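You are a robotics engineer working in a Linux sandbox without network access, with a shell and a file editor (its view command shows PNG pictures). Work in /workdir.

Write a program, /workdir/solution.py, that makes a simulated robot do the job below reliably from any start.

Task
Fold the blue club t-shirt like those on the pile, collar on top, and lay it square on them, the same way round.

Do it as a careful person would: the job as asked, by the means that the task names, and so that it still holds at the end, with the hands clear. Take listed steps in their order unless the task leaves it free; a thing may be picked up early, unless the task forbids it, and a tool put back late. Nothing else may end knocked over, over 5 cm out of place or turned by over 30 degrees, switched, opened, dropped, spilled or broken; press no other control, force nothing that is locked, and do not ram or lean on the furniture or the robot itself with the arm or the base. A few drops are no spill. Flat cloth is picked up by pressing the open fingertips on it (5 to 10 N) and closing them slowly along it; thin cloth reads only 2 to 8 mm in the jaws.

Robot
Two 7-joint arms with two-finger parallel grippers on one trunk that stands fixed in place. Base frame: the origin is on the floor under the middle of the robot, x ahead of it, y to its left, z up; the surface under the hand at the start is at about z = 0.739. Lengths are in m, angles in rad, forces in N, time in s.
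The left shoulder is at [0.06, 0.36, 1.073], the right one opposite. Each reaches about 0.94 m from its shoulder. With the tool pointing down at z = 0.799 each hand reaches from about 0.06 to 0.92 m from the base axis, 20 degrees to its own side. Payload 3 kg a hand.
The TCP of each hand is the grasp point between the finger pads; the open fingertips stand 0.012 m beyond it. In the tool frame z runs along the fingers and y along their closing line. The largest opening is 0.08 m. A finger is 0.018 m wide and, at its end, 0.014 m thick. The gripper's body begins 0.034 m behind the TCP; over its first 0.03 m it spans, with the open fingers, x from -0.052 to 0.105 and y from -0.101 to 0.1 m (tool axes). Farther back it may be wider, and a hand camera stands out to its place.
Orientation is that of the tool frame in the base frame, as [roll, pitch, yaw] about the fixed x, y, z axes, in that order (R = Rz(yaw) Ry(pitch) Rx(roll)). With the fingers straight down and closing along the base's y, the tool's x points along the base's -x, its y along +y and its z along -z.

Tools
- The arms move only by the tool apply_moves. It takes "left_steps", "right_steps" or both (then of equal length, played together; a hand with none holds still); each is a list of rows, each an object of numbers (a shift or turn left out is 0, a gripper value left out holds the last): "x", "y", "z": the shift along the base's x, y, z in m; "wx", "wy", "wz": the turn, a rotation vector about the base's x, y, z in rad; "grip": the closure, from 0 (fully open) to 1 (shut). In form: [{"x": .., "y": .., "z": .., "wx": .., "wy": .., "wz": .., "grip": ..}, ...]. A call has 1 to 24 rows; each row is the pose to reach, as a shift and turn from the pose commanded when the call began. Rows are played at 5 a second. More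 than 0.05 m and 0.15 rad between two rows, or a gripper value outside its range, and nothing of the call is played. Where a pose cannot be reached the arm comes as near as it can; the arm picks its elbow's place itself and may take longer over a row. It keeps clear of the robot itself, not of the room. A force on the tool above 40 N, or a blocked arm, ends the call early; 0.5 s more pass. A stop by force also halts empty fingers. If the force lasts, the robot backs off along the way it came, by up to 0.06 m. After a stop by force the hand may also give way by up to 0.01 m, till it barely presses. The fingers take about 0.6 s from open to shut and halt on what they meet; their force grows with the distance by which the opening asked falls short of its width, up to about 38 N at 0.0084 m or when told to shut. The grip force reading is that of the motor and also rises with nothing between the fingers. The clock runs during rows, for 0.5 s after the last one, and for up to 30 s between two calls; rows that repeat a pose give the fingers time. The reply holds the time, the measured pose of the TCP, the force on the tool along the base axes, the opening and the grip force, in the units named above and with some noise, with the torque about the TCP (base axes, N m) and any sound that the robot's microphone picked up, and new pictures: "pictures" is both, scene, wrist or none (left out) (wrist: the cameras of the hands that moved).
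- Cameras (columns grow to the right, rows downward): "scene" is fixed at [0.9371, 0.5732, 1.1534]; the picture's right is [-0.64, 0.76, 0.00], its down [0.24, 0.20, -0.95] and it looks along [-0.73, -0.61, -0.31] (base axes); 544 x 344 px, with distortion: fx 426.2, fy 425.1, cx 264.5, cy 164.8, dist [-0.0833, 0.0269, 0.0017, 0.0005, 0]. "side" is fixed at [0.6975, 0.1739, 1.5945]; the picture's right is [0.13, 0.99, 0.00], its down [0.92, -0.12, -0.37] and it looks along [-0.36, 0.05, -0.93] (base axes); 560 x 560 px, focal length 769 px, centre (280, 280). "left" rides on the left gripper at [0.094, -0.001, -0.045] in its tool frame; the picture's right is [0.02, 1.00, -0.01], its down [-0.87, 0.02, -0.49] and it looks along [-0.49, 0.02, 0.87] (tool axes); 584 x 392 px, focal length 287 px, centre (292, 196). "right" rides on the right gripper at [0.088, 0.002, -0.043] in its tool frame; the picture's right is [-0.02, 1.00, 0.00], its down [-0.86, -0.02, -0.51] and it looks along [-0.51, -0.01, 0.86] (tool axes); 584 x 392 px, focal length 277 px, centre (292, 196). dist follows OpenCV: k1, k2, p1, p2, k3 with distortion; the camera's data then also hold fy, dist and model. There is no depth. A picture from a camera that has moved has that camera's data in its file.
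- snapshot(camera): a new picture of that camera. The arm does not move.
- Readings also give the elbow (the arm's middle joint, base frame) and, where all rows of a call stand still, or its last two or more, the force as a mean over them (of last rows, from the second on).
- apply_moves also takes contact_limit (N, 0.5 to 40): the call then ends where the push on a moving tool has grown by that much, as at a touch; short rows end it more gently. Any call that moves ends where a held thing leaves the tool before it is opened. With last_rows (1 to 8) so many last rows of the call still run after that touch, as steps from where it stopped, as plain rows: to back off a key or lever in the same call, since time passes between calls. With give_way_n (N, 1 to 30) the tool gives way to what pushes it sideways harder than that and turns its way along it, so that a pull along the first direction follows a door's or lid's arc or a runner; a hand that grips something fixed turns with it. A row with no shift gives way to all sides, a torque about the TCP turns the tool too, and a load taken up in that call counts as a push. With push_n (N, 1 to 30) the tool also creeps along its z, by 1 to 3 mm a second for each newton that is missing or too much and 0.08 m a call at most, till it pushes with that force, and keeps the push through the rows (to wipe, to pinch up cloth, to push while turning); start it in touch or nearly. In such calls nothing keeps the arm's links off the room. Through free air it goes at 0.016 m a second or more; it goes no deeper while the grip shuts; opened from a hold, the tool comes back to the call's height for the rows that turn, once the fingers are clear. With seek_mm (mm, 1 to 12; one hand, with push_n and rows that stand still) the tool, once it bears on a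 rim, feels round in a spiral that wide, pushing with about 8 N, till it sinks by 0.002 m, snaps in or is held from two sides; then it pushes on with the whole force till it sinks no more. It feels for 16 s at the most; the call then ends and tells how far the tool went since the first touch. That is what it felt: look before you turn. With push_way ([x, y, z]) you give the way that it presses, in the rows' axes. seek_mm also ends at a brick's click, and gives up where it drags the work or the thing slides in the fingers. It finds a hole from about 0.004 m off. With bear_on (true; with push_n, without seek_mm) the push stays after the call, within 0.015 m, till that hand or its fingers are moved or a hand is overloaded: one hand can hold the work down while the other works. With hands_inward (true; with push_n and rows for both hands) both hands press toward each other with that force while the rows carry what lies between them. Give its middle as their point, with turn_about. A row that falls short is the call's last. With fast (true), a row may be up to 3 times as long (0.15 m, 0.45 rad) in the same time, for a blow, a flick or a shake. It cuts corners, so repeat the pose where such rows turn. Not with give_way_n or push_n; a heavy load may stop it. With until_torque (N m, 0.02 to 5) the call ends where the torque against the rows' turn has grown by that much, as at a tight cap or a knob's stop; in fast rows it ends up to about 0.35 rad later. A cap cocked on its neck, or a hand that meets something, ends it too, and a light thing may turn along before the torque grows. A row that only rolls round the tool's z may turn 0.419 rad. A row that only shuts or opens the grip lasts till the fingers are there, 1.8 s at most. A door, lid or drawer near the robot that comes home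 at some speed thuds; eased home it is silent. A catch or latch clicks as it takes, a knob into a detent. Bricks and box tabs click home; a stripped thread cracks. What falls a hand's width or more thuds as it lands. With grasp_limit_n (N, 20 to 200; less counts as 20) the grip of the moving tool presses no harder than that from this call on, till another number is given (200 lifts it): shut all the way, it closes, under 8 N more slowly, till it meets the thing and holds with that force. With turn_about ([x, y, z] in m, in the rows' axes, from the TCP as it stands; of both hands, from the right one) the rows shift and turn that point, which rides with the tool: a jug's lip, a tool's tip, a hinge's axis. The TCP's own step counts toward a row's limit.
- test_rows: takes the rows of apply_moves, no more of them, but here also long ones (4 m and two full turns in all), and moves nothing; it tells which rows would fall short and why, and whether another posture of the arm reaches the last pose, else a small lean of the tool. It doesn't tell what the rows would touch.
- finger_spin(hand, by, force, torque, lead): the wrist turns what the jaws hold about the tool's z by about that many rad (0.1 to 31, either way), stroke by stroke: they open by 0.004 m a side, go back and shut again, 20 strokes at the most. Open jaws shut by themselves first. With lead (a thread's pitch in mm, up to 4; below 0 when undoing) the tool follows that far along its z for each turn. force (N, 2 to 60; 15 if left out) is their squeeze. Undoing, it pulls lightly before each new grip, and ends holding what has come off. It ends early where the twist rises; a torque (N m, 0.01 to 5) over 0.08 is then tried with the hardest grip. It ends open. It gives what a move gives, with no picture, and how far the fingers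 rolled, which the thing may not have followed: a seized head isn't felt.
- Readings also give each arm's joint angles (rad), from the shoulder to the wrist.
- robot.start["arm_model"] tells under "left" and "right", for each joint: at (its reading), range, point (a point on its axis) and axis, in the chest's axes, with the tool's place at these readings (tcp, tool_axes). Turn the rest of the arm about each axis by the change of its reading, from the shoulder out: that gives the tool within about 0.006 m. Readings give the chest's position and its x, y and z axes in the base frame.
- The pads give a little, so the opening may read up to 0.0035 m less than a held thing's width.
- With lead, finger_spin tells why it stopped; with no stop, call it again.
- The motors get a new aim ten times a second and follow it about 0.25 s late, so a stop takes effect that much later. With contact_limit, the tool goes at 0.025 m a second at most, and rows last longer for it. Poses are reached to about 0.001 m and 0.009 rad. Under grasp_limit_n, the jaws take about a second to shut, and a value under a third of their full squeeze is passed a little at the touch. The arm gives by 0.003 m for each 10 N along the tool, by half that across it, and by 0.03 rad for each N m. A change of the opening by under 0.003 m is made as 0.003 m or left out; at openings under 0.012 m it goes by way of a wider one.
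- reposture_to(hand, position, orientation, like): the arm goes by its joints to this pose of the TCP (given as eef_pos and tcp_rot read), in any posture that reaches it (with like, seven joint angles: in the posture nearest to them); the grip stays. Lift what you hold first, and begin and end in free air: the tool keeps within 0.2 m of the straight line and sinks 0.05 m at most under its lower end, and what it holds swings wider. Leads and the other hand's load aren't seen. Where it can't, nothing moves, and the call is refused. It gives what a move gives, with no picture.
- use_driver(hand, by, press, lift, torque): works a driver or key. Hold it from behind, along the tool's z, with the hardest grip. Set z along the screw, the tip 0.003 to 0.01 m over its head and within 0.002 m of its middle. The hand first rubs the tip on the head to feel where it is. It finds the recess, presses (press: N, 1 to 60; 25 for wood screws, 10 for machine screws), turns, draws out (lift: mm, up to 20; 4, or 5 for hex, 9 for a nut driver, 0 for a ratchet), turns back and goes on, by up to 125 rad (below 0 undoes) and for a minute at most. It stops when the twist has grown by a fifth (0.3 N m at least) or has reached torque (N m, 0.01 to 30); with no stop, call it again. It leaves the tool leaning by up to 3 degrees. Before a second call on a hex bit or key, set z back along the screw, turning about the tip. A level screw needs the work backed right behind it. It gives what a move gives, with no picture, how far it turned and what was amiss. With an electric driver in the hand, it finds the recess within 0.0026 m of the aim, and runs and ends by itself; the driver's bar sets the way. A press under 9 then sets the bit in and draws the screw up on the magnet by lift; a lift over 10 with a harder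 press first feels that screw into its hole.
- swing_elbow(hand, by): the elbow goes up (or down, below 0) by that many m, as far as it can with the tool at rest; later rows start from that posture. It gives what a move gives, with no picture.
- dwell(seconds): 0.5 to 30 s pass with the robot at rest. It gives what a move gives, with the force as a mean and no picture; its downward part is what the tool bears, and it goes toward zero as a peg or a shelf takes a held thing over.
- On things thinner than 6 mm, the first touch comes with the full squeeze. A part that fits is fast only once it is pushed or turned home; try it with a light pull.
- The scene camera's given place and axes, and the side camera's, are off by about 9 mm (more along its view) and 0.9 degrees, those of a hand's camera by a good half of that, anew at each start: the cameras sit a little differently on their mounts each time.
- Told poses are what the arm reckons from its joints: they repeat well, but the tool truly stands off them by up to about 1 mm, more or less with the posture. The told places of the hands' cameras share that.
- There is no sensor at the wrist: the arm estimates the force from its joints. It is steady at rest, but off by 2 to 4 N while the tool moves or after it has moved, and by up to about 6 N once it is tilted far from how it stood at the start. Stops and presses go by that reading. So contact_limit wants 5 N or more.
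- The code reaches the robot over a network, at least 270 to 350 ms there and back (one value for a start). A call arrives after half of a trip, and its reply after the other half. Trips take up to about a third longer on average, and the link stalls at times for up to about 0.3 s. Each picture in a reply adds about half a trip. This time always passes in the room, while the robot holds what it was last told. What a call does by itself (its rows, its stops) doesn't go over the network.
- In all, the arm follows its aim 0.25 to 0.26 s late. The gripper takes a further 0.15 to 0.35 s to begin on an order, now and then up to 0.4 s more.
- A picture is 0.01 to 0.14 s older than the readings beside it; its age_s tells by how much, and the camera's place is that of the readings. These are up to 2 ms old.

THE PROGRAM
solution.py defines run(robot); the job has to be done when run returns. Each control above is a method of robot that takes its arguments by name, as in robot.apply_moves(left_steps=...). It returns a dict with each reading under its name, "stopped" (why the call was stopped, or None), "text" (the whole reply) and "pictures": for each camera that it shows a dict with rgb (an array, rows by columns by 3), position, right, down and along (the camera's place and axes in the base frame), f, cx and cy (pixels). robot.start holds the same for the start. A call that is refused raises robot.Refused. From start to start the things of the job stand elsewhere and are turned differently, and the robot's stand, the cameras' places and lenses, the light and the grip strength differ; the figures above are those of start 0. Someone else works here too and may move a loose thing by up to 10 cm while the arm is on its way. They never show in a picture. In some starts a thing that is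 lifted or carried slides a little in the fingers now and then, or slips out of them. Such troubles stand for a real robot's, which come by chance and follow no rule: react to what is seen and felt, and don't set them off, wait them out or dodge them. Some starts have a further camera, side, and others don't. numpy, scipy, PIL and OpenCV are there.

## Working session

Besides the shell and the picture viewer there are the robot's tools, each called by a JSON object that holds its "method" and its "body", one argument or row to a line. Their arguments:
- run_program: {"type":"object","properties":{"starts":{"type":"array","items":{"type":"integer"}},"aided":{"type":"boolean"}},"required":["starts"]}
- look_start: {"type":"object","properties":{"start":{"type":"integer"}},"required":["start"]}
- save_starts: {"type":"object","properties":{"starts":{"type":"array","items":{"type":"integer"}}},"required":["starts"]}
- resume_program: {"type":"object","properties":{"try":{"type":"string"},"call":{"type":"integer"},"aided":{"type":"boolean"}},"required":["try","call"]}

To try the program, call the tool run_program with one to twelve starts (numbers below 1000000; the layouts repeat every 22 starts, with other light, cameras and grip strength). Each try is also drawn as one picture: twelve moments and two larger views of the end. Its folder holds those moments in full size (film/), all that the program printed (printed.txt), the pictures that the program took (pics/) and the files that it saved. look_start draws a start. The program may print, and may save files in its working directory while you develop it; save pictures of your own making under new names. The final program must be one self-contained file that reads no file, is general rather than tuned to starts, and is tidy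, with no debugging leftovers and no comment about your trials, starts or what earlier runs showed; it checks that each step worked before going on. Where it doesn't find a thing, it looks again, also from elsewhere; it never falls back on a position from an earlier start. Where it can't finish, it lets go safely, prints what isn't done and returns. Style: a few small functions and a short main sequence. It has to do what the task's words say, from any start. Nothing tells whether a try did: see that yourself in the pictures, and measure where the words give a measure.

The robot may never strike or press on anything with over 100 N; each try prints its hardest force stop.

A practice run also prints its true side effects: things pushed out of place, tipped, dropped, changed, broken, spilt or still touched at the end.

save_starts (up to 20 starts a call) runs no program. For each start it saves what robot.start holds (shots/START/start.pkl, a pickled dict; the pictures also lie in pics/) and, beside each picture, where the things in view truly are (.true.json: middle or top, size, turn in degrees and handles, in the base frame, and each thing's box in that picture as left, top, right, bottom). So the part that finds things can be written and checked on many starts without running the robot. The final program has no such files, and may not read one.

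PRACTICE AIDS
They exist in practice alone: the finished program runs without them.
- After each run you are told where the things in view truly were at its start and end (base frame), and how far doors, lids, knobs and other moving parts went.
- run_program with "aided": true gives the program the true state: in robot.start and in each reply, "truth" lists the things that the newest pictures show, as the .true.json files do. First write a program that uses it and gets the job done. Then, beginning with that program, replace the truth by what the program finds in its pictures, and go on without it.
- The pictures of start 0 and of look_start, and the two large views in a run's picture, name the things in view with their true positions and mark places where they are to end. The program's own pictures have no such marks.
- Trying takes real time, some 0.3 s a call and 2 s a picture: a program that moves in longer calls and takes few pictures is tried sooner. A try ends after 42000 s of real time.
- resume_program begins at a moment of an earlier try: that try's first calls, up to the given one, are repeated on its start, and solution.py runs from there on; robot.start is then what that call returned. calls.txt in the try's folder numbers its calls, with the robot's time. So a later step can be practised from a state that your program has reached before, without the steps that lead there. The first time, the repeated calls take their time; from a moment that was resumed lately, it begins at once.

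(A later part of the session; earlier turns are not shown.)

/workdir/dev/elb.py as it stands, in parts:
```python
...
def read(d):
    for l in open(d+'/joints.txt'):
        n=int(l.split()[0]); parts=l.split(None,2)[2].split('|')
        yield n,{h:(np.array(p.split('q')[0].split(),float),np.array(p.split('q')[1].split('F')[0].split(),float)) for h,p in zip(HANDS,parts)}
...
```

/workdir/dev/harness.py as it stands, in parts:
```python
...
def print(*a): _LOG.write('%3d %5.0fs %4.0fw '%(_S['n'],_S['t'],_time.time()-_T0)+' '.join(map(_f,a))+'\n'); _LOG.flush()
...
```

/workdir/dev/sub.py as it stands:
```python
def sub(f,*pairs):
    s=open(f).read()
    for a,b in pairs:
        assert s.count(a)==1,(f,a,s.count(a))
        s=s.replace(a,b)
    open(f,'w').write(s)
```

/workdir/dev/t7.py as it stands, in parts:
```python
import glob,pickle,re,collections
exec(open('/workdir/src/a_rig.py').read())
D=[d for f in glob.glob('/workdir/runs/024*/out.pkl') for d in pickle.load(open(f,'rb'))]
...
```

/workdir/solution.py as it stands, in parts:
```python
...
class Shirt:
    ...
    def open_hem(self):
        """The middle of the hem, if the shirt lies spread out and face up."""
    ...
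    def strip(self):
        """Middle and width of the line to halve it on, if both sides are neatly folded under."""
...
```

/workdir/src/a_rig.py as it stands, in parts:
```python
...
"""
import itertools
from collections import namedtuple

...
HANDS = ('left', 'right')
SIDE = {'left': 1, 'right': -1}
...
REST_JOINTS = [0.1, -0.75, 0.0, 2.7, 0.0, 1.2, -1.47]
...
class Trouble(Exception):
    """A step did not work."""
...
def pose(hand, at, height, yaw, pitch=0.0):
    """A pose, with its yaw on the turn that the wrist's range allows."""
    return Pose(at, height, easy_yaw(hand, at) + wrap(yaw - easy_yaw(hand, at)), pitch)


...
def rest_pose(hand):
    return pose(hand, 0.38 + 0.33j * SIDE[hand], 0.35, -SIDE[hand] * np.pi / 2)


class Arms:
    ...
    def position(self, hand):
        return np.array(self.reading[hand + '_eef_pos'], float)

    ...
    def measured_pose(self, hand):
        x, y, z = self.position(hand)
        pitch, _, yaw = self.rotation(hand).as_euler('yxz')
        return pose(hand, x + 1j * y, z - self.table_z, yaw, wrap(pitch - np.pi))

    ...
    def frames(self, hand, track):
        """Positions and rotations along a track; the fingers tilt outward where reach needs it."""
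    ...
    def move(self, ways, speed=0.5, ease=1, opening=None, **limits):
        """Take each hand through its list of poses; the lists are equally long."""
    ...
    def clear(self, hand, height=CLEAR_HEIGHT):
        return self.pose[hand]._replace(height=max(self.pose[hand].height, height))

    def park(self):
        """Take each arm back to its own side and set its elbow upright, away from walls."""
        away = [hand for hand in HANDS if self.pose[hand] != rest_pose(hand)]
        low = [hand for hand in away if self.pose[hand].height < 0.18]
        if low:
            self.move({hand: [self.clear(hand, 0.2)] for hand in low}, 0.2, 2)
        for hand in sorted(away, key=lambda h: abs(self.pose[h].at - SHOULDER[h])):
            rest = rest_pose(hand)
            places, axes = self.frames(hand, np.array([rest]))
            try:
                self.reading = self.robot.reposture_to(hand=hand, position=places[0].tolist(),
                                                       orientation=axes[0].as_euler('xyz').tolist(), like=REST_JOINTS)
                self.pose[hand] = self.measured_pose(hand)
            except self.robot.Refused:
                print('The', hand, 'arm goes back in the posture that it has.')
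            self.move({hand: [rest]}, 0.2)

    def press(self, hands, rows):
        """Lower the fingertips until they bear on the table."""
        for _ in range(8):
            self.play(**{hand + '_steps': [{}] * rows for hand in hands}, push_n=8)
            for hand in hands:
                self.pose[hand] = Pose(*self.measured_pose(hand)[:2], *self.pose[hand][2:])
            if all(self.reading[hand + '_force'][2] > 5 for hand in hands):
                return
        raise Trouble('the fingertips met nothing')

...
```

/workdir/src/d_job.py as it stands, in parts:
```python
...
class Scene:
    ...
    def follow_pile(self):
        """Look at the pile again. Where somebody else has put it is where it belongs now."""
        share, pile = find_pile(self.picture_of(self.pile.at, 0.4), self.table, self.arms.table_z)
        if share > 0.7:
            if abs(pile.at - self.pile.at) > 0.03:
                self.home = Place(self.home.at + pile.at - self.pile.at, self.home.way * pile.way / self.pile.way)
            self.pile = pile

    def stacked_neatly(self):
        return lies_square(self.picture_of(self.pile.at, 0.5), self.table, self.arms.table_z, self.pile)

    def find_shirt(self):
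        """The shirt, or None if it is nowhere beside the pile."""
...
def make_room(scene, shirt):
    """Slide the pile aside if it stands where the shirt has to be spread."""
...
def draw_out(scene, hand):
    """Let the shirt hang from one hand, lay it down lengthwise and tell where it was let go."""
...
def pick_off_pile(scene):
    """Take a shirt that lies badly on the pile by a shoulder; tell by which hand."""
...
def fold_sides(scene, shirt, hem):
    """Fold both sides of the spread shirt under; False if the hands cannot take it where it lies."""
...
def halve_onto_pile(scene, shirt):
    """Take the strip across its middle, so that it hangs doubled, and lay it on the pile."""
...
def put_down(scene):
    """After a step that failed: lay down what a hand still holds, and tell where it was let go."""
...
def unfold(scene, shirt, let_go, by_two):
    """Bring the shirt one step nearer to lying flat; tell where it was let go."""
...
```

```bash
cd /workdir && cat src/d_job.py
```

```text
# ---------------------------------------------------------------- looking

SURVEY = ((0.46, 0.28, 0.62, 0.0, 0.4), (0.56, 0.2, 0.38, 1.3, 0.1), (0.66, 0.25, 0.62, 3.0, 0.55))


class Scene:
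    """The table, the pile and the shirt, as the hands' cameras show them."""

    def __init__(self, arms):
        self.arms = arms
        shots = [(hand, arms.robot.start['pictures'][hand]) for hand in HANDS]
        arms.park()
        for x, y, height, yaw, pitch in SURVEY:
            arms.travel({hand: pose(hand, x + 1j * y * SIDE[hand], height, -yaw * SIDE[hand], pitch)
                         for hand in HANDS}, 0.08)
            shots += [(hand, self.snapshot(hand)) for hand in HANDS]
        self.errors, table_z = calibrate(shots)
        wide = [corrected(picture, self.errors[hand]) for hand, picture in shots[2:4] + shots[6:]]
        self.map_table(wide, table_z)
        self.map_table(wide, self.touch_table())
        self.pile = self.home = self.find_pile([GRID[part].mean() for part in blobs(self.cloth, 0.01)], wide)
        loose = self.cloth & (outside(GRID, self.pile) > 0.06)
        self.shirt_at = GRID[loose].mean() if loose.any() else self.table.spots()[0]

    def snapshot(self, hand):
        return self.arms.robot.snapshot(camera=hand)['pictures'][hand]

    def map_table(self, pictures, table_z):
        self.arms.set_table(table_z)
        views = [top_view(picture, table_z) for picture in pictures]
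        self.table = Table(views)
        self.cloth = np.any([self.table.cloth_in(view) for view in views], 0)

    def touch_table(self):
        """The table's height, felt at a bare place."""
        room, bare = Room(self.table), covers(distance_from(self.cloth), SPOTS)
        costs = {hand: room.grasp(hand, SPOTS) + room.near_idle(hand, SPOTS) + over(0.16 - bare, 0.02)
                 + over(0.1 - self.table.from_edges(SPOTS), 0.02) + over(0.6 - abs(SPOTS - SHOULDER[hand]), 0.1)
                 for hand in HANDS}
        hand = min(HANDS, key=lambda h: costs[h].min())
        at = SPOTS[costs[hand].argmin()]
        above = pose(hand, at, CLEAR_HEIGHT, easy_yaw(hand, at))
        self.arms.park()
        self.arms.travel({hand: above}, 0.04)
        self.arms.move({hand: [above._replace(height=0.03)]}, 0.1)
        self.arms.press([hand], 20)
        return self.arms.position(hand)[2] - FINGERTIP

    def picture_of(self, at, height):
        """A picture from straight above a place, or as nearly so as an arm reaches."""
        hand = min(HANDS, key=lambda h: abs(at - SHOULDER[h]))
        out = at - SHOULDER[hand]
        radius = np.clip(abs(out) - 0.055, 0.36, 0.7)
        pitch = 0.52 + np.arctan2(abs(out) - 0.055 - radius, height + 0.085)
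        eye = pose(hand, SHOULDER[hand] + radius * unit(out), height, np.angle(-out), pitch)
        self.arms.park()
        self.arms.travel({hand: eye}, 0.08)
        return corrected(self.snapshot(hand), self.errors[hand])

    def find_pile(self, guesses, pictures=()):
        """The pile's place, from a picture taken right above it."""
        def found(picture):
            return find_pile(picture, self.table, self.arms.table_z)

        hints = sorted(map(found, pictures), key=lambda hint: -hint[0])
        for at in [pile.at for _, pile in hints[:1] if pile] + guesses + self.table.spots():
            share, pile = found(self.picture_of(at, 0.4))
            if pile and abs(pile.at - at) > 0.1:
                share, pile = found(self.picture_of(pile.at, 0.4))
            if share > 0.55:
                return pile
        raise Trouble('the pile was not found')

    def follow_pile(self):
        """Look at the pile again. Where somebody else has put it is where it belongs now."""
        share, pile = find_pile(self.picture_of(self.pile.at, 0.4), self.table, self.arms.table_z)
        if share > 0.7:
            if abs(pile.at - self.pile.at) > 0.03:
                self.home = Place(self.home.at + pile.at - self.pile.at, self.home.way * pile.way / self.pile.way)
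            self.pile = pile

    def stacked_neatly(self):
        return lies_square(self.picture_of(self.pile.at, 0.5), self.table, self.arms.table_z, self.pile)

    def find_shirt(self):
        """The shirt, or None if it is nowhere beside the pile."""
        for at in [self.shirt_at] + self.table.spots():
            for last in (False, True):
                picture = self.picture_of(at, 0.58)
                view = top_view(picture, self.arms.table_z + 0.008)
                off_pile = np.minimum(outside(GRID, self.pile), outside(
                    parallax(picture, GRID, self.arms.table_z, self.arms.table_z + PILE_HEIGHT), self.pile))
                parts = blobs(morph(self.table.cloth_in(view) & (off_pile > 0.015), cv2.MORPH_OPEN, 0.01), 0.01)
                if not parts:
                    break
                at = self.shirt_at = GRID[parts[0]].mean()
                if last or not np.isnan(view[morph(parts[0], cv2.MORPH_DILATE, 0.08)]).any():
                    return Shirt(view, parts[0])
        return None

    def astray(self, pile):
        return over(abs(pile.at - self.home.at), 0.01) + over(abs(pile.way - self.home.way), 0.08)

    def room(self):
        return Room(self.table, self.pile)


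# ---------------------------------------------------------------- handling

def push_pile(scene, goal_cost, shirt=None):
    """Slide the pile nearer to a goal with two fingertips; False if no push would help."""
    arms = scene.arms
    from_shirt = distance_from(shirt.mask) if shirt else np.ones(GRID.shape)
    for hand, poses, after in plan_pushes(scene.table, scene.pile, goal_cost, from_shirt, bool(shirt)):
        before, behind = (p._replace(at=p.at + PUSH_RUN_UP * np.exp(1j * p.yaw)) for p in (poses[0], poses[-1]))
        above = before._replace(height=CLEAR_HEIGHT)
        arms.park()
        if arms.can({hand: [above, before, *poses]}):
            arms.travel({hand: above}, 0.08)
            arms.move({hand: [before._replace(height=0.075)]}, 0.15)
            arms.move({hand: [before]}, 0.05, contact_limit=10)
            try:
                arms.move({hand: poses}, 0.1)
                arms.move({hand: [behind]}, 0.1)
            finally:
                scene.pile = scene.find_pile([after.at])
            return True
    return False


def make_room(scene, shirt):
    """Slide the pile aside if it stands where the shirt has to be spread."""
    def cost(pile):
        aside = np.sign(scene.home.at.imag) * pile.at.imag
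        return over(0.47 - aside, 0.06) + over(0.55 - pile.at.real, 0.08) + scene.astray(pile) / 1000

    if abs(scene.pile.at - 0.68) < 0.375:
        push_pile(scene, cost, shirt)


def draw_out(scene, hand):
    """Let the shirt hang from one hand, lay it down lengthwise and tell where it was let go."""
    end, back = plan_trail(scene.room(), hand, scene.arms.pose[hand].at, 0.56)
    stations = [(scene.arms.pose[hand].at, 0.4), (end + 0.56 * back, 0.64), (end + 0.53 * back, 0.55), (end, 0.035)]
    scene.shirt_at = end + 0.26 * back
    poses = [pose(hand, at, height, easy_yaw(hand, at)) for at, height in stations]
    scene.arms.move({hand: poses[:2]}, 0.3, 3)
    scene.arms.move({hand: poses[2:]}, 0.28, 2)
    scene.arms.let_go([hand], 0)
    return [end]


def pick_corner(scene, shirt, let_go):
    """Take the shirt by a sharp corner, far from where it was last held; tell by which hand."""
    worth = sum(8 * abs(shirt.ring - at) for at in let_go if len(let_go) == 1) - shirt.angle
    costs = {hand: 0.3 * scene.room().grasp(hand, shirt.grips, 0.08) + Room.near_idle(hand, shirt.grips) - worth
             + sum(3 * (abs(shirt.grips - at) < 0.02) for at in scene.arms.misses) for hand in HANDS}
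    hand = min(HANDS, key=lambda h: costs[h].min() + 0.3 * abs(shirt.grips[costs[h].argmin()] - SHOULDER[h]))
    at = shirt.grips[costs[hand].argmin()]
    scene.arms.park()
    scene.arms.pinch({hand: scene.arms.pinch_pose(hand, at, easy_yaw(hand, at), 0.0)}, 0.05)
    return hand


def pick_off_pile(scene):
    """Take a shirt that lies badly on the pile by a shoulder; tell by which hand."""
    hand = min(HANDS, key=lambda h: abs(abs(scene.pile.at - SHOULDER[h]) - 0.58))
    at = scene.pile.at + scene.pile.way * (0.06 + 0.055j) * 1j ** len(scene.arms.misses)
    low = scene.arms.pinch_pose(hand, at, easy_yaw(hand, at), 0.0)
    scene.arms.park()
    scene.arms.pinch({hand: low._replace(height=low.height + PILE_HEIGHT + 0.01)}, 0.04)
    return hand


def corner_pairs(scene, shirt, let_go):
    """Pairs of corners to spread the shirt by, best first."""
    def cost(pair):
        return min(shirt.hem_misfit(pair), 6) + 0.1 * scene.room().either_grasps(*shirt.grips[list(pair)])

    def double_area(three):
        a, b, c = shirt.ring[list(three)]
        return abs(((b - a) * (c - a).conjugate()).imag)

    pairs = [pair for pair in shirt.pairs() if shirt.hem_misfit(pair) < (4 if shirt.area > 0.095 else 2)]
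    if len(let_go) == 1:
        pairs += sorted((pair for pair in shirt.pairs() if shirt.apart(pair) > 0.5), key=shirt.apart)[-1:]
    elif len(let_go) == 2 and len(shirt.corners) > 2:
        three = max(itertools.combinations(shirt.corners, 3), key=double_area)
        pairs += [pair for pair in itertools.combinations(three, 2) if double_area(three) > 0.11
                  and abs(shirt.ring[list(pair), None] - let_go).min(1).max() > 0.13]
    return sorted(pairs, key=cost)


def side_fold_plans(scene):
    return {(hand, side): plan_side_folds(scene.room(), scene.home, hand, side) for hand in HANDS for side in (1, -1)}


def spread(scene, shirt, pair):
    """Hang the shirt by two corners and lay it flat; tell where it was let go, if it could be reached."""
    room, grips = scene.room(), shirt.grips[list(pair)]
    left, right = min((grips, grips[::-1]), key=lambda g: room.grasps(*g))
    hold, senses, strips = Hold(scene.arms, left, right, -0.12), (1, -1), None
    if shirt.hem_misfit(pair) < 4:
        as_it_lies = np.sign(((left - right) / (shirt.middle - hold.middle)).imag)
        senses, strips = (as_it_lies if shirt.face_up else -as_it_lies,), side_fold_plans(scene)
    lay, span = hold.first_possible(plan_lays(room, hold.span, senses, strips)), hold.span
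    if not lay:
        return []
    scene.arms.pinch(hold.pinches, 0.04)
    hold.go(hold.lifting(lay), 0.3, 3)
    hold.tauten(SHIRT_WIDTH - 0.026 if strips and shirt.area > 0.095 else 0.55)
    if hold.span > span + 0.04:
        lay = hold.first_possible(plan_lays(room, hold.span, (1, -1))) or lay
        hold.go(hold.lifting(lay), 0.3, 3)
    scene.shirt_at = lay.at + 0.17 * lay.back
    hold.lay_down(lay, 0.2)
    return [lay.at + side * lay.line * hold.span / 2 for side in (1, -1)]


def fold_sides(scene, shirt, hem):
    """Fold both sides of the spread shirt under; False if the hands cannot take it where it lies."""
    options = []
    for (hand, side), lays in side_fold_plans(scene).items():
        fold = 0.5j * side * STRIP_WIDTH
        grips = shirt.logo.at + shirt.logo.way * (0.063 + fold), hem.at + hem.way * (0.028 + fold)
        options.append((scene.room().side_grasps(hand, *grips) + lays[0][0], grips[::SIDE[hand]], lays))
    for _, grips, lays in sorted(options, key=lambda option: option[0])[:2]:
        hold = Hold(scene.arms, *grips, 0.0)
        lay = hold.first_possible(lay for _, lay in lays)
        if lay:
            scene.arms.pinch(hold.pinches, 0.034)
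            hold.go(hold.lifting(lay), 0.22, 3)
            hold.tauten(LOGO_FROM_HEM + 0.043)
            scene.shirt_at = lay.at + 0.1 * lay.back
            hold.go(hold.laying(lay._replace(path=SIDES_OUT)), 0.15, 1)
            hold.lay_down(lay._replace(path=SIDES_BACK), 0.15)
            return True
    return False


def halve_onto_pile(scene, shirt):
    """Take the strip across its middle, so that it hangs doubled, and lay it on the pile."""
    grips = edge_grips(*shirt.strip(), scene.home)

    def awkward(pile):
        return lay_on_cost(scene.table, pile) + sum(Room(scene.table, pile).near_pile(at, 0.13) for at in grips)

    def cost(pile):
        return awkward(pile) + scene.astray(pile) / 300

    for enough in (3, 8, 12):
        if awkward(scene.pile) > enough:
            push_pile(scene, cost, shirt)
    shirt = scene.find_shirt()
    strip = shirt and shirt.strip()
    hold = strip and Hold(scene.arms, *edge_grips(*strip, scene.home), -0.36)
    lay = hold and hold.first_possible([lay_on(scene.pile)])
    if lay:
        scene.arms.pinch(hold.pinches, 0.05)
        hold.go(hold.lifting(lay), 0.2, 3)
        hold.lay_down(lay, 0.15)
    return bool(lay)


def put_down(scene):
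    """After a step that failed: lay down what a hand still holds, and tell where it was let go."""
    arms = scene.arms
    for hand in filter(arms.holds, HANDS):
        arms.move({other(hand): [arms.pose[other(hand)]] * 4}, 0.2, opening=0.05)
        try:
            arms.travel({other(hand): rest_pose(other(hand))})
            return draw_out(scene, hand)
        except Trouble:
            arms.park()
            return draw_out(scene, hand)
    return []


def unfold(scene, shirt, let_go, by_two):
    """Bring the shirt one step nearer to lying flat; tell where it was let go."""
    for pair in corner_pairs(scene, shirt, let_go) if by_two else []:
        spread_at = spread(scene, shirt, pair)
        if spread_at:
            return spread_at
    return draw_out(scene, pick_corner(scene, shirt, let_go))


def work_on_shirt(scene):
    """Look at the shirt and do what brings it on, until it lies neatly on the pile."""
    let_go, two_handed, troubles = [], 0, 0
    for _ in range(60):
        try:
            scene.follow_pile()
            shirt = scene.find_shirt()
            if not shirt or (shirt.strip() and halve_onto_pile(scene, shirt)):
                if shirt and scene.stacked_neatly():
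                    return
                let_go = draw_out(scene, pick_off_pile(scene))
                continue
            make_room(scene, shirt)
            hem = shirt.open_hem()
            two_handed = 0 if len(let_go) == 1 else two_handed + 1
            if hem and fold_sides(scene, shirt, hem):
                let_go = []
            else:
                let_go = unfold(scene, shirt, let_go, two_handed < 6 and troubles < 2)
            troubles = 0
        except Trouble as trouble:
            let_go, troubles = put_down(scene) or let_go, troubles + 1
            if troubles > 6:
                raise
            print('Trying again:', trouble)
    raise Trouble('it would not lie neatly')


def return_pile(scene):
    """Slide the pile back to where it stood."""
    for _ in range(6):
        try:
            if scene.astray(scene.pile) < 6 or not push_pile(scene, scene.astray):
                break
        except Trouble:
            scene.follow_pile()
    if scene.astray(scene.pile) > 16:
        raise Trouble('no push would take it there')


def run(robot):
    arms = Arms(robot)
    try:
        scene = Scene(arms)
        for step, undone in ((work_on_shirt, 'The shirt is not folded on the pile:'),
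                             (return_pile, 'The pile is not back in its place:')):
            try:
                step(scene)
            except Trouble as trouble:
                print(undone, trouble)
        arms.park()
    except Trouble as trouble:
        print('The job is not done:', trouble)
```

```bash
cd /workdir && cat dev/harness.py dev/build.py dev/e15.py dev/brief.sh; ls runs | tail -30
```

```text
# ================= development harness
import time as _time, pickle as _pickle, traceback as _tb, base64 as _b64, zlib as _zlib
_LOG=open('log.txt','w'); _J=open('joints.txt','w'); _T0=_time.time(); _S=dict(n=0,t=0,k=0,truth=None,scene=None,pic=None)
def _f(x):
    if isinstance(x,(complex,np.complexfloating)): return '(%.3f,%.3f)'%(x.real,x.imag)
    if isinstance(x,(float,np.floating)): return '%.3f'%x
    if isinstance(x,Place): return 'P[%s %.0f]'%(_f(x.at),np.degrees(np.angle(x.way)))
    if isinstance(x,Lay): return 'Lay[%s line %.0f back %.0f %s]'%(_f(x.at),np.degrees(np.angle(x.line/1j)),np.degrees(np.angle(x.back)),_f(x.path[0]))
    if isinstance(x,(list,tuple)): return '['+' '.join(map(_f,x))+']'
    if isinstance(x,dict): return '{'+' '.join(str(k)[0]+':'+_f(v) for k,v in x.items())+'}'
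    return str(x)
def print(*a): _LOG.write('%3d %5.0fs %4.0fw '%(_S['n'],_S['t'],_time.time()-_T0)+' '.join(map(_f,a))+'\n'); _LOG.flush()
class _Robot:
    def __init__(s,r): s.r=r; s.start=r.start; s.Refused=r.Refused
    def __getattr__(s,name):
        def call(**kw):
            _S['n']+=1
            if _time.time()-_T0>WALL and name=='snapshot': raise RuntimeError('wall limit')
            try: r=getattr(s.r,name)(**kw)
            except s.r.Refused as e: print('REFUSED',name,str(e)[:200]); raise
            _S['t']=r.get('t',_S['t'])
            if r.get('truth'): _S['truth']=r['truth']
            if 'left_joint angles' in r and name!='snapshot':
                _J.write('%3d %5.1f '%(_S['n'],_S['t'])+' | '.join(' '.join('%6.3f'%v for v in r[h+'_eef_pos'])+' q '+' '.join('%5.2f'%v for v in r[h+'_joint angles'])+' F '+' '.join('%3.0f'%v for v in r[h+'_force'])+' w %4.1f'%(1000*r[h+'_width']) for h in HANDS)+'\n'); _J.flush()
            if r.get('stopped'): print('   stopped:',r['stopped'][:150])
            for l in r['text'].split('\n'):
                if 'fall short' in l or 'out of reach' in l: print('   short:',name,l[:260])
            return r
        return call
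def _wrap(owner,name,show):
    get=(lambda:globals()[name]) if owner is None else (lambda:getattr(owner,name))
    fn=get()
    def w(*a,**k):
        if owner is None: print('>',name)
        try: r=fn(*a,**k)
        except Trouble:
            if name=='pinch': show(None,*a)
            raise
        show(r,*a); return r
    if owner is None: globals()[name]=w
    else: setattr(owner,name,w)
def _state():
    s=_S['scene']
    if hasattr(s,'shirt_at'): _pickle.dump(dict(errors=s.errors,table=s.table.__dict__,pile=tuple(s.pile),home=tuple(s.home),shirt_at=s.shirt_at,z=s.arms.table_z),open('state%03d.pkl'%_S['n'],'wb'))
def _pic(r,s,*a): _S['pic']=r; _S['scene']=s
def _save(tag,**k):
    s=_S['scene']; _pickle.dump(dict(pic=_S['pic'],truth=_S['truth'],z=s.arms.table_z,table=s.table.__dict__,pile=tuple(getattr(s,'pile',())),**k),open('look%03d_%s.pkl'%(_S['n'],tag),'wb')); _state()
def _shirt(r,s):
    if r is None: return print('NO SHIRT')
    t=[t for t in _S['truth'] or [] if 'own_corners' in t]
    print('SHIRT',r.middle,'area',r.area,'up',r.face_up,'hem',min([r.hem_misfit(p) for p in r.pairs()]+[99.]),'long',max([r.apart(p) for p in r.pairs()]+[0.]),'open',r.open_hem(),'strip',r.strip(),t and t[0]['lies_open']); _save('shirt',at=r.middle,corners=r.ring[r.corners])
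def _pile(r,s,*a):
    print('PILE',r,'true',[Place(complex(*t['centre'][:2]),np.exp(1j*np.radians(t['yaw']+90))) for t in _S['truth'] or [] if t['name'].startswith('fold')],'z',s.arms.table_z); s.pile=r; _save('pile',at=r.at)
def _hands(a): return {h:[a.reading[h+'_width']*1000,a.reading[h+'_grasp_force']] for h in HANDS}
def _side(a,tag):
    if SIDE_PICS: cv2.imwrite('side%03d_%s.png'%(_S['n'],tag),a.robot.snapshot(camera='scene')['pictures']['scene']['rgb'][...,::-1])
SIDE_PICS=False; WALL=4500
def _neat(r,s):
    v=top_view(_S['pic'],s.arms.table_z+0.057); _save('stack_pile',at=s.pile.at)
    cv2.imwrite('side%03d_stack.png'%_S['n'],s.arms.robot.snapshot(camera='scene')['pictures']['scene']['rgb'][...,::-1])
    for b in blobs(s.table.cloth_in(v),0.035)[:1]:
        g=(outline(b)-s.pile.at)/s.pile.way; print('STACK',r,g.real.min(),g.real.max(),g.imag.min(),g.imag.max(),[Place((l.at-s.pile.at)/s.pile.way,l.way/s.pile.way) for l in logos(v,b)],[t['top_z']-s.arms.table_z for t in _S['truth'] or [] if 'top_z' in t])
_wrap(Scene,'stacked_neatly',_neat)
_wrap(Scene,'picture_of',_pic); _wrap(Scene,'find_shirt',_shirt); _wrap(Scene,'find_pile',_pile)
_wrap(Arms,'pinch',lambda r,a,p,*o:print('  pinch',p,_hands(a),[a.pose[h].height-0.015 for h in p]))
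_wrap(Hold,'first_possible',lambda r,h,l:print('  lay',r,'span',h.span))
_wrap(Hold,'tauten',lambda r,h,l:(print('  taut',h.span,_hands(h.arms)),_side(h.arms,'hang')))
for _n in ('push_pile','draw_out','spread','fold_sides','halve_onto_pile','put_down','pick_off_pile','return_pile'): _wrap(None,_n,lambda r,*a:print('  =',r))
_run=run
def _resumed(robot,blob,n):
    d=_pickle.loads(_zlib.decompress(_b64.b64decode(blob))); _S['n']=n
    arms=Arms(robot); arms.set_table(d['z']); s=Scene.__new__(Scene); s.arms=arms; s.errors=d['errors']
    s.table=Table.__new__(Table); s.table.__dict__=d['table']; s.pile=Place(*d['pile']); s.home=Place(*d['home']); s.shirt_at=d['shirt_at']; return s
def run(robot):
    try: main(_Robot(robot))
    except Exception: print(_tb.format_exc())
    print('END')
def main(robot): _run(robot)
import sys,base64,zlib
src=''.join(open(f'/workdir/src/{f}.py').read() for f in ('a_rig','b_see','c_plan','d_job'))
a=sys.argv[1:]
if a[:1]!=['final']:
    src+=open('/workdir/dev/harness.py').read()
    if len(a)>=2:
        blob=base64.b64encode(zlib.compress(open(f'/workdir/runs/{a[0]}/state{int(a[1]):03d}.pkl','rb').read())).decode()
        src+=f"def main(robot): experiment(_resumed(robot,{blob!r},{int(a[1])}))\ndef experiment(scene): work_on_shirt(scene); return_pile(scene)\n"
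    if len(a) in (1,3): src+=open(a[-1]).read()
open('/workdir/solution.py','w').write(src); compile(src,'s','exec')
def main(robot):
    arms=Arms(robot); scene=Scene(arms); rng=np.random.default_rng()
    arms.travel({h:rest_pose(h) for h in HANDS},0.08); arms.set_table(arms.table_z+0.07)
    Arms.holds=lambda s,h:True
    def pinch(poses,o):
        arms.travel({hand: low._replace(height=CLEAR_HEIGHT) for hand, low in poses.items()}, o)
        arms.move({hand: [low] for hand, low in poses.items()}, 0.15, 2); print('  pinch',poses)
    arms.pinch=pinch
    scene.snapshot=lambda h:robot.start['pictures'][h]
    N=lambda s:s*complex(*rng.normal(size=2))
    def fp(g,p=()): scene.picture_of(scene.pile.at,0.4); print('pile',scene.pile); return Place(scene.pile.at+N(.005),scene.pile.way*np.exp(1j*N(.04).real))
    scene.find_pile=fp; scene.follow_pile=lambda:0
    class S: pass
    for rep in range(4):
      try:
        print('REP',rep); scene.pile=scene.home
        s=S(); s.mask=abs(GRID-0.7+0.15j*np.sign(scene.home.at.imag))<0.1; make_room(scene,s)
        room=scene.room(); lay=plan_lays(room,0.52,(1,-1))[rep%2]
        h=Hold(arms,lay.at+lay.line*.25+N(.02),lay.at+lay.back*.33-lay.line*.1+N(.02),-.12); l=h.first_possible(plan_lays(room,0.52,(1,-1)))
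        if l: pinch(h.pinches,.04); h.go(h.lifting(l),.3,3); h.span=.52; h.lay_down(l,.2)
        scene.picture_of(lay.at+.17*lay.back,.58)
        m=lay.at+lay.back*.34+N(.02); h=Hold(arms,m+lay.line*.15,m-lay.line*.15,-.12)
        lay=h.first_possible(plan_lays(room,.3,((1,-1)[rep%2],),side_fold_plans(scene)))
        pinch(h.pinches,.04); h.go(h.lifting(lay),.3,3); h.lay_down(lay,.2); scene.picture_of(lay.at+.17*lay.back,.58)
        hem=Place(lay.at-.035*lay.back+N(.01),lay.back); s.logo=Place(hem.at+hem.way*(lay.path[0][0]+.03-.114),hem.way)
        last=[]; fpz=Hold.first_possible
        def rec(h,l): last.append(fpz(h,l)); return last[-1]
        Hold.first_possible=rec
        ok=fold_sides(scene,s,hem); Hold.first_possible=fpz
        if not ok: print('NO FOLD'); continue
        l=last[-1]; key=[k for k,v in side_fold_plans(scene).items() for c,x in v if x==l]
        pl=side_fold_plans(scene); k=key[rng.integers(len(key))]
        st=Place(l.at+l.back*.095+N(.01),l.line*SIDE[k[0]]); print('strip',st)
        s.mask=outside(GRID,st,.47,.2)<0; s.strip=lambda:(st,0.185)
        scene.find_shirt=lambda:(scene.picture_of(st.at,.58),s)[1]
        if not halve_onto_pile(scene,s): print('NO HALF')
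        return_pile(scene); print('astray',scene.astray(scene.pile))
      except Trouble as t:
        print('Trying again',t); arms.park()
SIDE_PICS=False
for d in "$@"; do echo "=== $d $(tail -1 $d/log.txt | cut -c1-20) looks $(grep -c SHIRT $d/log.txt)"; grep -E "stopped:|short:|Trying|is not |goes back|Error|REFUSED|None span|NO " $d/log.txt | sed -E 's/\(the readings.*//; s/; the commanded.*//; s/out of reach, approached as far as the arm can//; s/; another posture.*//; s/; no clear.*//; s/ +[0-9]+s +[0-9]+w +/ /; s/: row [0-9, ]+\(/ (/; s/ \(1 is at the shoulder\)//; s/hand would fall short//; s/the arm would //' | awk '{k=($3=="test_rows")?"t":NR; if(k!=p) print; p=k}' | cut -c1-140 | head -${N:-12}; done
020_start5
020_start6
020_start9
021_start9
022_start9
023_start0
023_start1
023_start11
023_start14
023_start16
023_start18
023_start24
023_start4
023_start5
023_start6
023_start8
023_start9
024_start0
024_start1
024_start2
024_start3
025_start1
025_start11
025_start18
025_start24
025_start4
025_start5
025_start6
025_start8
025_start9
```

```bash
cd /workdir && for s in 4 11 18; do echo "== $s"; grep -nE -B5 -A2 "stopped:|REFUSED" runs/025_start$s/log.txt | cut -c1-220 | head -50; done; sed -n '/^12[0-7]/p' runs/025_start4/joints.txt
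```

```text
== 4
== 11
5- 42    76s   55w   = True
6- 45    80s   58w   lay Lay[(0.880,0.075) line 0 back 180 [0.280 0.450]] span 0.480
7- 47    85s   60w   pinch {l:[(0.871,0.312) 0.025 -2.521 0.180] r:[(0.545,-0.039) 0.025 0.821 -0.120]}
8- 59   117s   81w   lay Lay[(0.580,-0.400) line 50 back 50 [0.340 0.528]] span 0.300
9- 61   123s   85w   pinch {l:[(0.554,0.238) 0.025 -1.571 -0.120] r:[(0.554,-0.068) 0.025 1.571 -0.120]}
10: 66   140s   95w REFUSED reposture_to it found no way there; nothing moved
11- 66   140s   95w The right arm goes back in the posture that it has.
12- 67   144s   97w    short: apply_moves right hand out of reach, approached as far as the arm can: row 7 (row 7: the arm would meet the other arm; short by 0.024 m and 0.052 rad)
13- 67   144s   97w Trying again an arm fell short
14: 68   144s   98w REFUSED reposture_to it found no way there; nothing moved
15- 68   144s   98w The right arm goes back in the posture that it has.
16- 69   146s   98w    short: apply_moves right hand out of reach, approached as far as the arm can: row 1 (row 1: the arm would meet the other arm; short by 0.035 m and 0.087 rad)
== 18
101-379   805s  525w   = True
102-379   805s  525w > return_pile
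103-379   805s  525w   = None
104-379   805s  525w astray 5.138
105-379   805s  525w REP 3
106:381   807s  527w REFUSED reposture_to it found no way there; nothing moved
107-381   807s  527w The right arm goes back in the posture that it has.
108-382   809s  528w    short: apply_moves right hand out of reach, approached as far as the arm can: row 6 (row 6: the arm would meet the other arm; short by 0.034 m and 0.07 rad)
109-382   809s  528w Trying again an arm fell short
110:383   809s  528w REFUSED reposture_to it found no way there; nothing moved
111-383   809s  528w The right arm goes back in the posture that it has.
112-384   811s  529w    short: apply_moves right hand out of reach, approached as far as the arm can: row 1 (row 1: the arm would meet the other arm; short by 0.033 m and 0.07 rad)
120 239.6  0.660  0.051  0.829 q  0.31  0.73  0.11  1.66  0.39  0.84 -1.97 F   2  -1  -1 w 49.9 |  0.578 -0.091  0.829 q  0.22  0.47  0.28  2.26  0.50  0.14 -1.08 F  -0  -0   1 w 49.9
121 244.2  0.567 -0.279  1.115 q  0.81  0.78  0.09  0.90  0.17  1.18 -0.73 F   0   1   1 w 49.9 |  0.571 -0.432  1.114 q -0.07 -0.07 -0.18  2.04  0.35  1.29 -1.96 F  -1  -0  -1 w 49.9
122 247.9  0.322 -0.286  0.874 q  1.07  0.59  0.12  1.89  0.20  0.34 -0.55 F   1  -1   1 w 49.9 |  0.327 -0.439  0.875 q -0.14 -0.32 -0.31  2.99  0.38  0.65 -2.35 F   0  -0  -0 w 49.9
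123 251.6  0.266 -0.288  0.925 q  0.48  0.64  0.81  1.93 -0.68  0.48  0.13 F   2  -1   1 w 29.9 |  0.272 -0.441  0.924 q -1.44 -1.11  1.02  3.01  1.05  1.52 -2.94 F  -0  -2  -1 w 29.9
124 253.1  0.267 -0.288  0.930 q  0.47  0.63  0.82  1.93 -0.67  0.49  0.12 F   1  -0   1 w 29.9 |  0.271 -0.441  0.945 q -1.43 -1.15  0.95  3.00  0.98  1.58 -2.92 F   0  -2   0 w 29.9
125 254.3  0.267 -0.288  0.957 q  0.40  0.61  0.91  1.93 -0.66  0.55  0.11 F   2  -1   2 w 29.9 |  0.271 -0.441  0.977 q -1.39 -1.15  0.81  2.96  0.87  1.62 -2.86 F  -0  -1   0 w 29.9
```

```bash
cd /workdir && cat > /tmp/p.py <<'EOF'
exec(open('dev/sub.py').read())
s=open('src/a_rig.py').read()
a=s.index("    def park(self):"); b=s.index("    def press(self")
s=s[:a]+'''    def reposture(self, hand):
        """Take an arm to rest by its joints; False if it does not get there."""
        places, axes = self.frames(hand, np.array([rest_pose(hand)]))
        try:
            self.reading = self.robot.reposture_to(hand=hand, position=places[0].tolist(),
                                                   orientation=axes[0].as_euler('xyz').tolist(), like=REST_JOINTS)
        except self.robot.Refused:
            return False
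        there = np.linalg.norm(self.position(hand) - places[0]) < 0.02
        self.pose[hand] = rest_pose(hand) if there else self.measured_pose(hand)
        return there

    def park(self):
        """Take each arm back to its own side and set its elbow upright, away from walls."""
        away = sorted((hand for hand in HANDS if self.pose[hand] != rest_pose(hand)),
                      key=lambda hand: SIDE[hand] * self.pose[hand].at.imag)
        low = {hand: [self.clear(hand, 0.2)] for hand in away if self.pose[hand].height < 0.18}
        if low:
            with contextlib.suppress(Trouble):
                self.move(low, 0.2, 2)
        for hand in [hand for hand in away if not self.reposture(hand)]:
            if not self.reposture(hand):
                self.move({hand: [self.clear(hand), rest_pose(hand)]}, 0.2)

'''+s[b:]
s=s.replace("import itertools\n","import contextlib\nimport itertools\n")
open('src/a_rig.py','w').write(s)
s=open('src/d_job.py').read()
a=s.index("def work_on_shirt"); b=s.index("def return_pile")
s=s[:a]+'''def fold_onto_pile(scene):
    """Look at the shirt and do what brings it on, until it has been laid on the pile."""
    let_go, two_handed, troubles = [], 0, 0
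    for _ in range(50):
        try:
            scene.follow_pile()
            shirt = scene.find_shirt()
            if not shirt:
                let_go = draw_out(scene, pick_off_pile(scene))
                continue
            if shirt.strip() and halve_onto_pile(scene, shirt):
                return
            make_room(scene, shirt)
            hem = shirt.open_hem()
            two_handed = 0 if len(let_go) == 1 else two_handed + 1
            if hem and fold_sides(scene, shirt, hem):
                let_go = []
            else:
                let_go = unfold(scene, shirt, let_go, two_handed < 6 and troubles < 2)
            troubles = 0
        except Trouble as trouble:
            let_go, troubles = put_down(scene) or let_go, troubles + 1
            if troubles > 6:
                raise
            print('Trying again:', trouble)
    raise Trouble('it would not lie flat')


def fold_neatly(scene):
    """Fold the shirt onto the pile, and once more if it does not lie square."""
    for _ in range(4):
        fold_onto_pile(scene)
        if scene.stacked_neatly():
            return
    raise Trouble('it does not lie square')


'''+s[b:]
s=s.replace("((work_on_shirt, 'The shirt is not folded on the pile:')","((fold_neatly, 'The shirt is not neatly on the pile:')")
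open('src/d_job.py','w').write(s)
EOF
python3 /tmp/p.py; sed -i 's/work_on_shirt/fold_neatly/' dev/build.py; sed -i 's/WALL=4500/WALL=6500/' dev/harness.py; python3 dev/build.py && python3 -m pyflakes solution.py 2>/dev/null | head
```

```text
(no output)
```

{"method": "run_program", "body": {
  "starts": [0,1,2,4,5,6,7,8,9,11,19,21],
  "aided": true
}}

```text
start 0: the program ran to its end; ended at 1294 s after 494 calls; force stops 0; side effects: club pile was pushed out of place; picture: runs/026_start0/film.png
truly, at the start (base frame, m): blue club t-shirt middle [0.573, 0.074, 0.769], its own corners (two of the hem, then the upper outer ends) [[0.498, 0.045, 0.741], [0.581, 0.044, 0.744], [0.613, -0.003, 0.74], [0.476, 0.114, 0.74]], the middle of its top edge [0.668, 0.111, 0.748], 18% lying open; folded club t-shirt middle [0.701, -0.213, 0.77], turned -92.0 degrees; folded club t-shirt middle [0.711, -0.225, 0.749], turned -94.0 degrees
truly, at the end (base frame, m): blue club t-shirt middle [0.74, 0.236, 0.753], its own corners (two of the hem, then the upper outer ends) [[0.755, 0.24, 0.781], [0.686, -0.034, 0.763], [0.715, 0.258, 0.74], [0.764, 0.458, 0.748]], the middle of its top edge [0.775, 0.324, 0.742], 38% lying open; folded club t-shirt middle [0.675, -0.444, 0.77], turned -91.0 degrees; folded club t-shirt middle [0.685, -0.452, 0.749], turned -90.0 degrees

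start 1: the program ran to its end; ended at 1146 s after 438 calls; force stops 0; side effects: none; picture: runs/026_start1/film.png
truly, at the start (base frame, m): blue club t-shirt middle [0.552, -0.111, 0.766], its own corners (two of the hem, then the upper outer ends) [[0.493, -0.056, 0.738], [0.528, -0.131, 0.741], [0.501, -0.181, 0.737], [0.545, -0.006, 0.737]], the middle of its top edge [0.627, -0.179, 0.746], 18% lying open; folded club t-shirt middle [0.468, -0.538, 0.767], turned -86.0 degrees; folded club t-shirt middle [0.482, -0.539, 0.747], turned -88.0 degrees
truly, at the end (base frame, m): blue club t-shirt middle [0.464, -0.546, 0.79], its own corners (two of the hem, then the upper outer ends) [[0.569, -0.489, 0.784], [0.54, -0.635, 0.784], [0.54, -0.531, 0.792], [0.51, -0.575, 0.787]], the middle of its top edge [0.584, -0.564, 0.762], 29% lying open; folded club t-shirt middle [0.454, -0.541, 0.767], turned -95.0 degrees; folded club t-shirt middle [0.471, -0.54, 0.747], turned -95.0 degrees

start 2: the program ran to its end; ended at 995 s after 378 calls; force stops 0; side effects: none; picture: runs/026_start2/film.png
truly, at the start (base frame, m): blue club t-shirt middle [0.585, -0.031, 0.764], its own corners (two of the hem, then the upper outer ends) [[0.505, -0.024, 0.736], [0.579, -0.061, 0.739], [0.587, -0.117, 0.735], [0.516, 0.048, 0.735]], the middle of its top edge [0.687, -0.039, 0.744], 17% lying open; folded club t-shirt middle [0.633, -0.423, 0.765], turned -102.0 degrees; folded club t-shirt middle [0.641, -0.431, 0.745], turned -105.0 degrees
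truly, at the end (base frame, m): blue club t-shirt middle [0.638, -0.418, 0.788], its own corners (two of the hem, then the upper outer ends) [[0.733, -0.337, 0.786], [0.709, -0.503, 0.781], [0.712, -0.433, 0.783], [0.688, -0.435, 0.785]], the middle of its top edge [0.761, -0.44, 0.768], 31% lying open; folded club t-shirt middle [0.635, -0.413, 0.765], turned -107.0 degrees; folded club t-shirt middle [0.641, -0.417, 0.745], turned -109.0 degrees

start 4: the program ran to its end; ended at 454 s after 181 calls; force stops 0; side effects: none; picture: runs/026_start4/film.png
truly, at the start (base frame, m): blue club t-shirt middle [0.557, 0.055, 0.762], its own corners (two of the hem, then the upper outer ends) [[0.478, 0.07, 0.734], [0.548, 0.026, 0.737], [0.551, -0.031, 0.733], [0.495, 0.14, 0.733]], the middle of its top edge [0.657, 0.038, 0.742], 18% lying open; folded club t-shirt middle [0.412, -0.363, 0.763], turned -88.0 degrees; folded club t-shirt middle [0.426, -0.364, 0.743], turned -91.0 degrees
truly, at the end (base frame, m): blue club t-shirt middle [0.403, -0.362, 0.787], its own corners (two of the hem, then the upper outer ends) [[0.481, -0.249, 0.782], [0.49, -0.416, 0.787], [0.481, -0.349, 0.782], [0.442, -0.371, 0.779]], the middle of its top edge [0.526, -0.328, 0.766], 31% lying open; folded club t-shirt middle [0.404, -0.364, 0.763], turned -83.0 degrees; folded club t-shirt middle [0.411, -0.362, 0.743], turned -88.0 degrees

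start 5: the program ran to its end; ended at 653 s after 255 calls; force stops 0; side effects: none; picture: runs/026_start5/film.png
truly, at the start (base frame, m): blue club t-shirt middle [0.829, 0.027, 0.77], its own corners (two of the hem, then the upper outer ends) [[0.901, -0.009, 0.741], [0.845, 0.053, 0.744], [0.857, 0.108, 0.741], [0.865, -0.072, 0.741]], the middle of its top edge [0.737, 0.07, 0.749], 18% lying open; folded club t-shirt middle [0.854, 0.348, 0.771], turned 94.0 degrees; folded club t-shirt middle [0.841, 0.352, 0.75], turned 92.0 degrees
truly, at the end (base frame, m): blue club t-shirt middle [0.87, 0.36, 0.793], its own corners (two of the hem, then the upper outer ends) [[0.751, 0.285, 0.793], [0.784, 0.444, 0.789], [0.799, 0.345, 0.798], [0.818, 0.379, 0.802]], the middle of its top edge [0.748, 0.371, 0.783], 30% lying open

start 6: the program ran to its end; ended at 1352 s after 492 calls; force stops 0; side effects: club pile was pushed out of place; picture: runs/026_start6/film.png
truly, at the start (base frame, m): blue club t-shirt middle [0.717, -0.053, 0.766], its own corners (two of the hem, then the upper outer ends) [[0.651, -0.007, 0.738], [0.696, -0.076, 0.741], [0.675, -0.129, 0.737], [0.697, 0.05, 0.737]], the middle of its top edge [0.801, -0.112, 0.745], 18% lying open; folded club t-shirt middle [0.68, -0.377, 0.767], turned -79.0 degrees; folded club t-shirt middle [0.692, -0.383, 0.746], turned -82.0 degrees
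truly, at the end (base frame, m): blue club t-shirt middle [0.818, -0.107, 0.753], its own corners (two of the hem, then the upper outer ends) [[0.784, -0.185, 0.762], [0.928, -0.379, 0.742], [0.789, -0.117, 0.744], [0.661, 0.063, 0.754]], the middle of its top edge [0.833, 0.045, 0.738], 44% lying open; folded club t-shirt middle [0.664, -0.451, 0.767], turned -85.0 degrees; folded club t-shirt middle [0.677, -0.45, 0.746], turned -86.0 degrees

start 7: the program ran to its end; ended at 536 s after 223 calls; force stops 0; side effects: none; picture: runs/026_start7/film.png
truly, at the start (base frame, m): blue club t-shirt middle [0.625, -0.01, 0.767], its own corners (two of the hem, then the upper outer ends) [[0.545, -0.014, 0.738], [0.623, -0.041, 0.742], [0.638, -0.096, 0.738], [0.546, 0.059, 0.738]], the middle of its top edge [0.727, -0.005, 0.746], 18% lying open; folded club t-shirt middle [0.62, -0.343, 0.768], turned -73.0 degrees; folded club t-shirt middle [0.633, -0.341, 0.747], turned -76.0 degrees
truly, at the end (base frame, m): blue club t-shirt middle [0.64, -0.357, 0.794], its own corners (two of the hem, then the upper outer ends) [[0.693, -0.243, 0.782], [0.748, -0.418, 0.783], [0.683, -0.346, 0.784], [0.695, -0.369, 0.806]], the middle of its top edge [0.755, -0.343, 0.779], 28% lying open; folded club t-shirt middle [0.633, -0.351, 0.768], turned -80.0 degrees; folded club t-shirt middle [0.647, -0.344, 0.747], turned -79.0 degrees

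start 8: the program ran to its end; ended at 1040 s after 424 calls; force stops 0; side effects: none; picture: runs/026_start8/film.png
truly, at the start (base frame, m): blue club t-shirt middle [0.552, 0.139, 0.761], its own corners (two of the hem, then the upper outer ends) [[0.473, 0.156, 0.732], [0.542, 0.11, 0.735], [0.544, 0.053, 0.732], [0.492, 0.226, 0.732]], the middle of its top edge [0.652, 0.119, 0.74], 18% lying open; folded club t-shirt middle [0.587, -0.272, 0.762], turned -105.0 degrees; folded club t-shirt middle [0.593, -0.277, 0.741], turned -108.0 degrees
truly, at the end (base frame, m): blue club t-shirt middle [0.558, -0.282, 0.786], its own corners (two of the hem, then the upper outer ends) [[0.65, -0.216, 0.789], [0.592, -0.403, 0.772], [0.628, -0.281, 0.796], [0.626, -0.317, 0.786]], the middle of its top edge [0.674, -0.328, 0.765], 30% lying open; folded club t-shirt middle [0.556, -0.283, 0.762], turned -105.0 degrees; folded club t-shirt middle [0.564, -0.284, 0.741], turned -105.0 degrees

start 9: the program ran to its end; ended at 1356 s after 518 calls; force stops 0; side effects: club pile was pushed out of place; picture: runs/026_start9/film.png
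truly, at the start (base frame, m): blue club t-shirt middle [0.497, 0.12, 0.763], its own corners (two of the hem, then the upper outer ends) [[0.436, 0.172, 0.735], [0.475, 0.099, 0.738], [0.45, 0.048, 0.734], [0.485, 0.224, 0.734]], the middle of its top edge [0.576, 0.055, 0.742], 18% lying open; folded club t-shirt middle [0.615, -0.188, 0.764], turned -101.0 degrees; folded club t-shirt middle [0.623, -0.204, 0.743], turned -104.0 degrees
truly, at the end (base frame, m): blue club t-shirt middle [0.745, 0.211, 0.745], its own corners (two of the hem, then the upper outer ends) [[0.788, 0.305, 0.765], [0.802, 0.468, 0.74], [0.723, 0.405, 0.743], [0.649, -0.048, 0.758]], the middle of its top edge [0.787, 0.163, 0.753], 39% lying open; folded club t-shirt middle [0.569, -0.433, 0.764], turned -103.0 degrees; folded club t-shirt middle [0.58, -0.444, 0.743], turned -102.0 degrees

start 11: the program ran to its end; ended at 1264 s after 503 calls; force stops 0; side effects: club pile was pushed out of place; picture: runs/026_start11/film.png
truly, at the start (base frame, m): blue club t-shirt middle [0.856, -0.018, 0.772], its own corners (two of the hem, then the upper outer ends) [[0.793, 0.031, 0.744], [0.834, -0.04, 0.747], [0.811, -0.092, 0.743], [0.841, 0.086, 0.743]], the middle of its top edge [0.937, -0.08, 0.752], 18% lying open; folded club t-shirt middle [0.676, -0.295, 0.773], turned -80.0 degrees; folded club t-shirt middle [0.688, -0.298, 0.753], turned -82.0 degrees
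truly, at the end (base frame, m): blue club t-shirt middle [0.849, -0.148, 0.762], its own corners (two of the hem, then the upper outer ends) [[0.82, 0.006, 0.744], [0.831, -0.14, 0.744], [0.884, -0.387, 0.748], [0.766, 0.041, 0.749]], the middle of its top edge [0.776, -0.227, 0.746], 32% lying open; folded club t-shirt middle [0.693, -0.457, 0.773], turned -86.0 degrees; folded club t-shirt middle [0.709, -0.451, 0.753], turned -86.0 degrees

start 19: the program ran to its end; ended at 1292 s after 498 calls; force stops 1, the hardest at 55 N; side effects: none; picture: runs/026_start19/film.png
truly, at the start (base frame, m): blue club t-shirt middle [0.81, -0.019, 0.779], its own corners (two of the hem, then the upper outer ends) [[0.758, 0.041, 0.751], [0.785, -0.037, 0.754], [0.752, -0.083, 0.75], [0.814, 0.086, 0.75]], the middle of its top edge [0.878, -0.095, 0.759], 18% lying open; folded club t-shirt middle [0.735, -0.458, 0.78], turned -100.0 degrees; folded club t-shirt middle [0.745, -0.466, 0.76], turned -103.0 degrees
truly, at the end (base frame, m): blue club t-shirt middle [0.799, 0.006, 0.758], its own corners (two of the hem, then the upper outer ends) [[0.637, -0.145, 0.751], [0.654, 0.196, 0.757], [0.861, 0.247, 0.758], [0.914, -0.217, 0.761]], the middle of its top edge [0.79, -0.012, 0.771], 51% lying open; folded club t-shirt middle [0.73, -0.443, 0.78], turned -73.0 degrees; folded club t-shirt middle [0.741, -0.435, 0.76], turned -78.0 degrees

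start 21: the program ran to its end; ended at 1411 s after 536 calls; force stops 0; side effects: club pile was pushed out of place; picture: runs/026_start21/film.png
truly, at the start (base frame, m): blue club t-shirt middle [0.823, -0.007, 0.762], its own corners (two of the hem, then the upper outer ends) [[0.902, -0.022, 0.734], [0.832, 0.022, 0.737], [0.829, 0.079, 0.733], [0.884, -0.092, 0.733]], the middle of its top edge [0.722, 0.011, 0.741], 18% lying open; folded club t-shirt middle [0.714, 0.4, 0.763], turned 113.0 degrees; folded club t-shirt middle [0.701, 0.396, 0.742], turned 110.0 degrees
truly, at the end (base frame, m): blue club t-shirt middle [0.599, -0.049, 0.738], its own corners (two of the hem, then the upper outer ends) [[0.796, -0.265, 0.741], [0.856, 0.043, 0.752], [0.54, 0.199, 0.752], [0.411, -0.154, 0.754]], the middle of its top edge [0.402, 0.002, 0.738], 88% lying open; folded club t-shirt middle [0.728, 0.53, 0.763], turned 114.0 degrees; folded club t-shirt middle [0.711, 0.516, 0.742], turned 110.0 degrees
```

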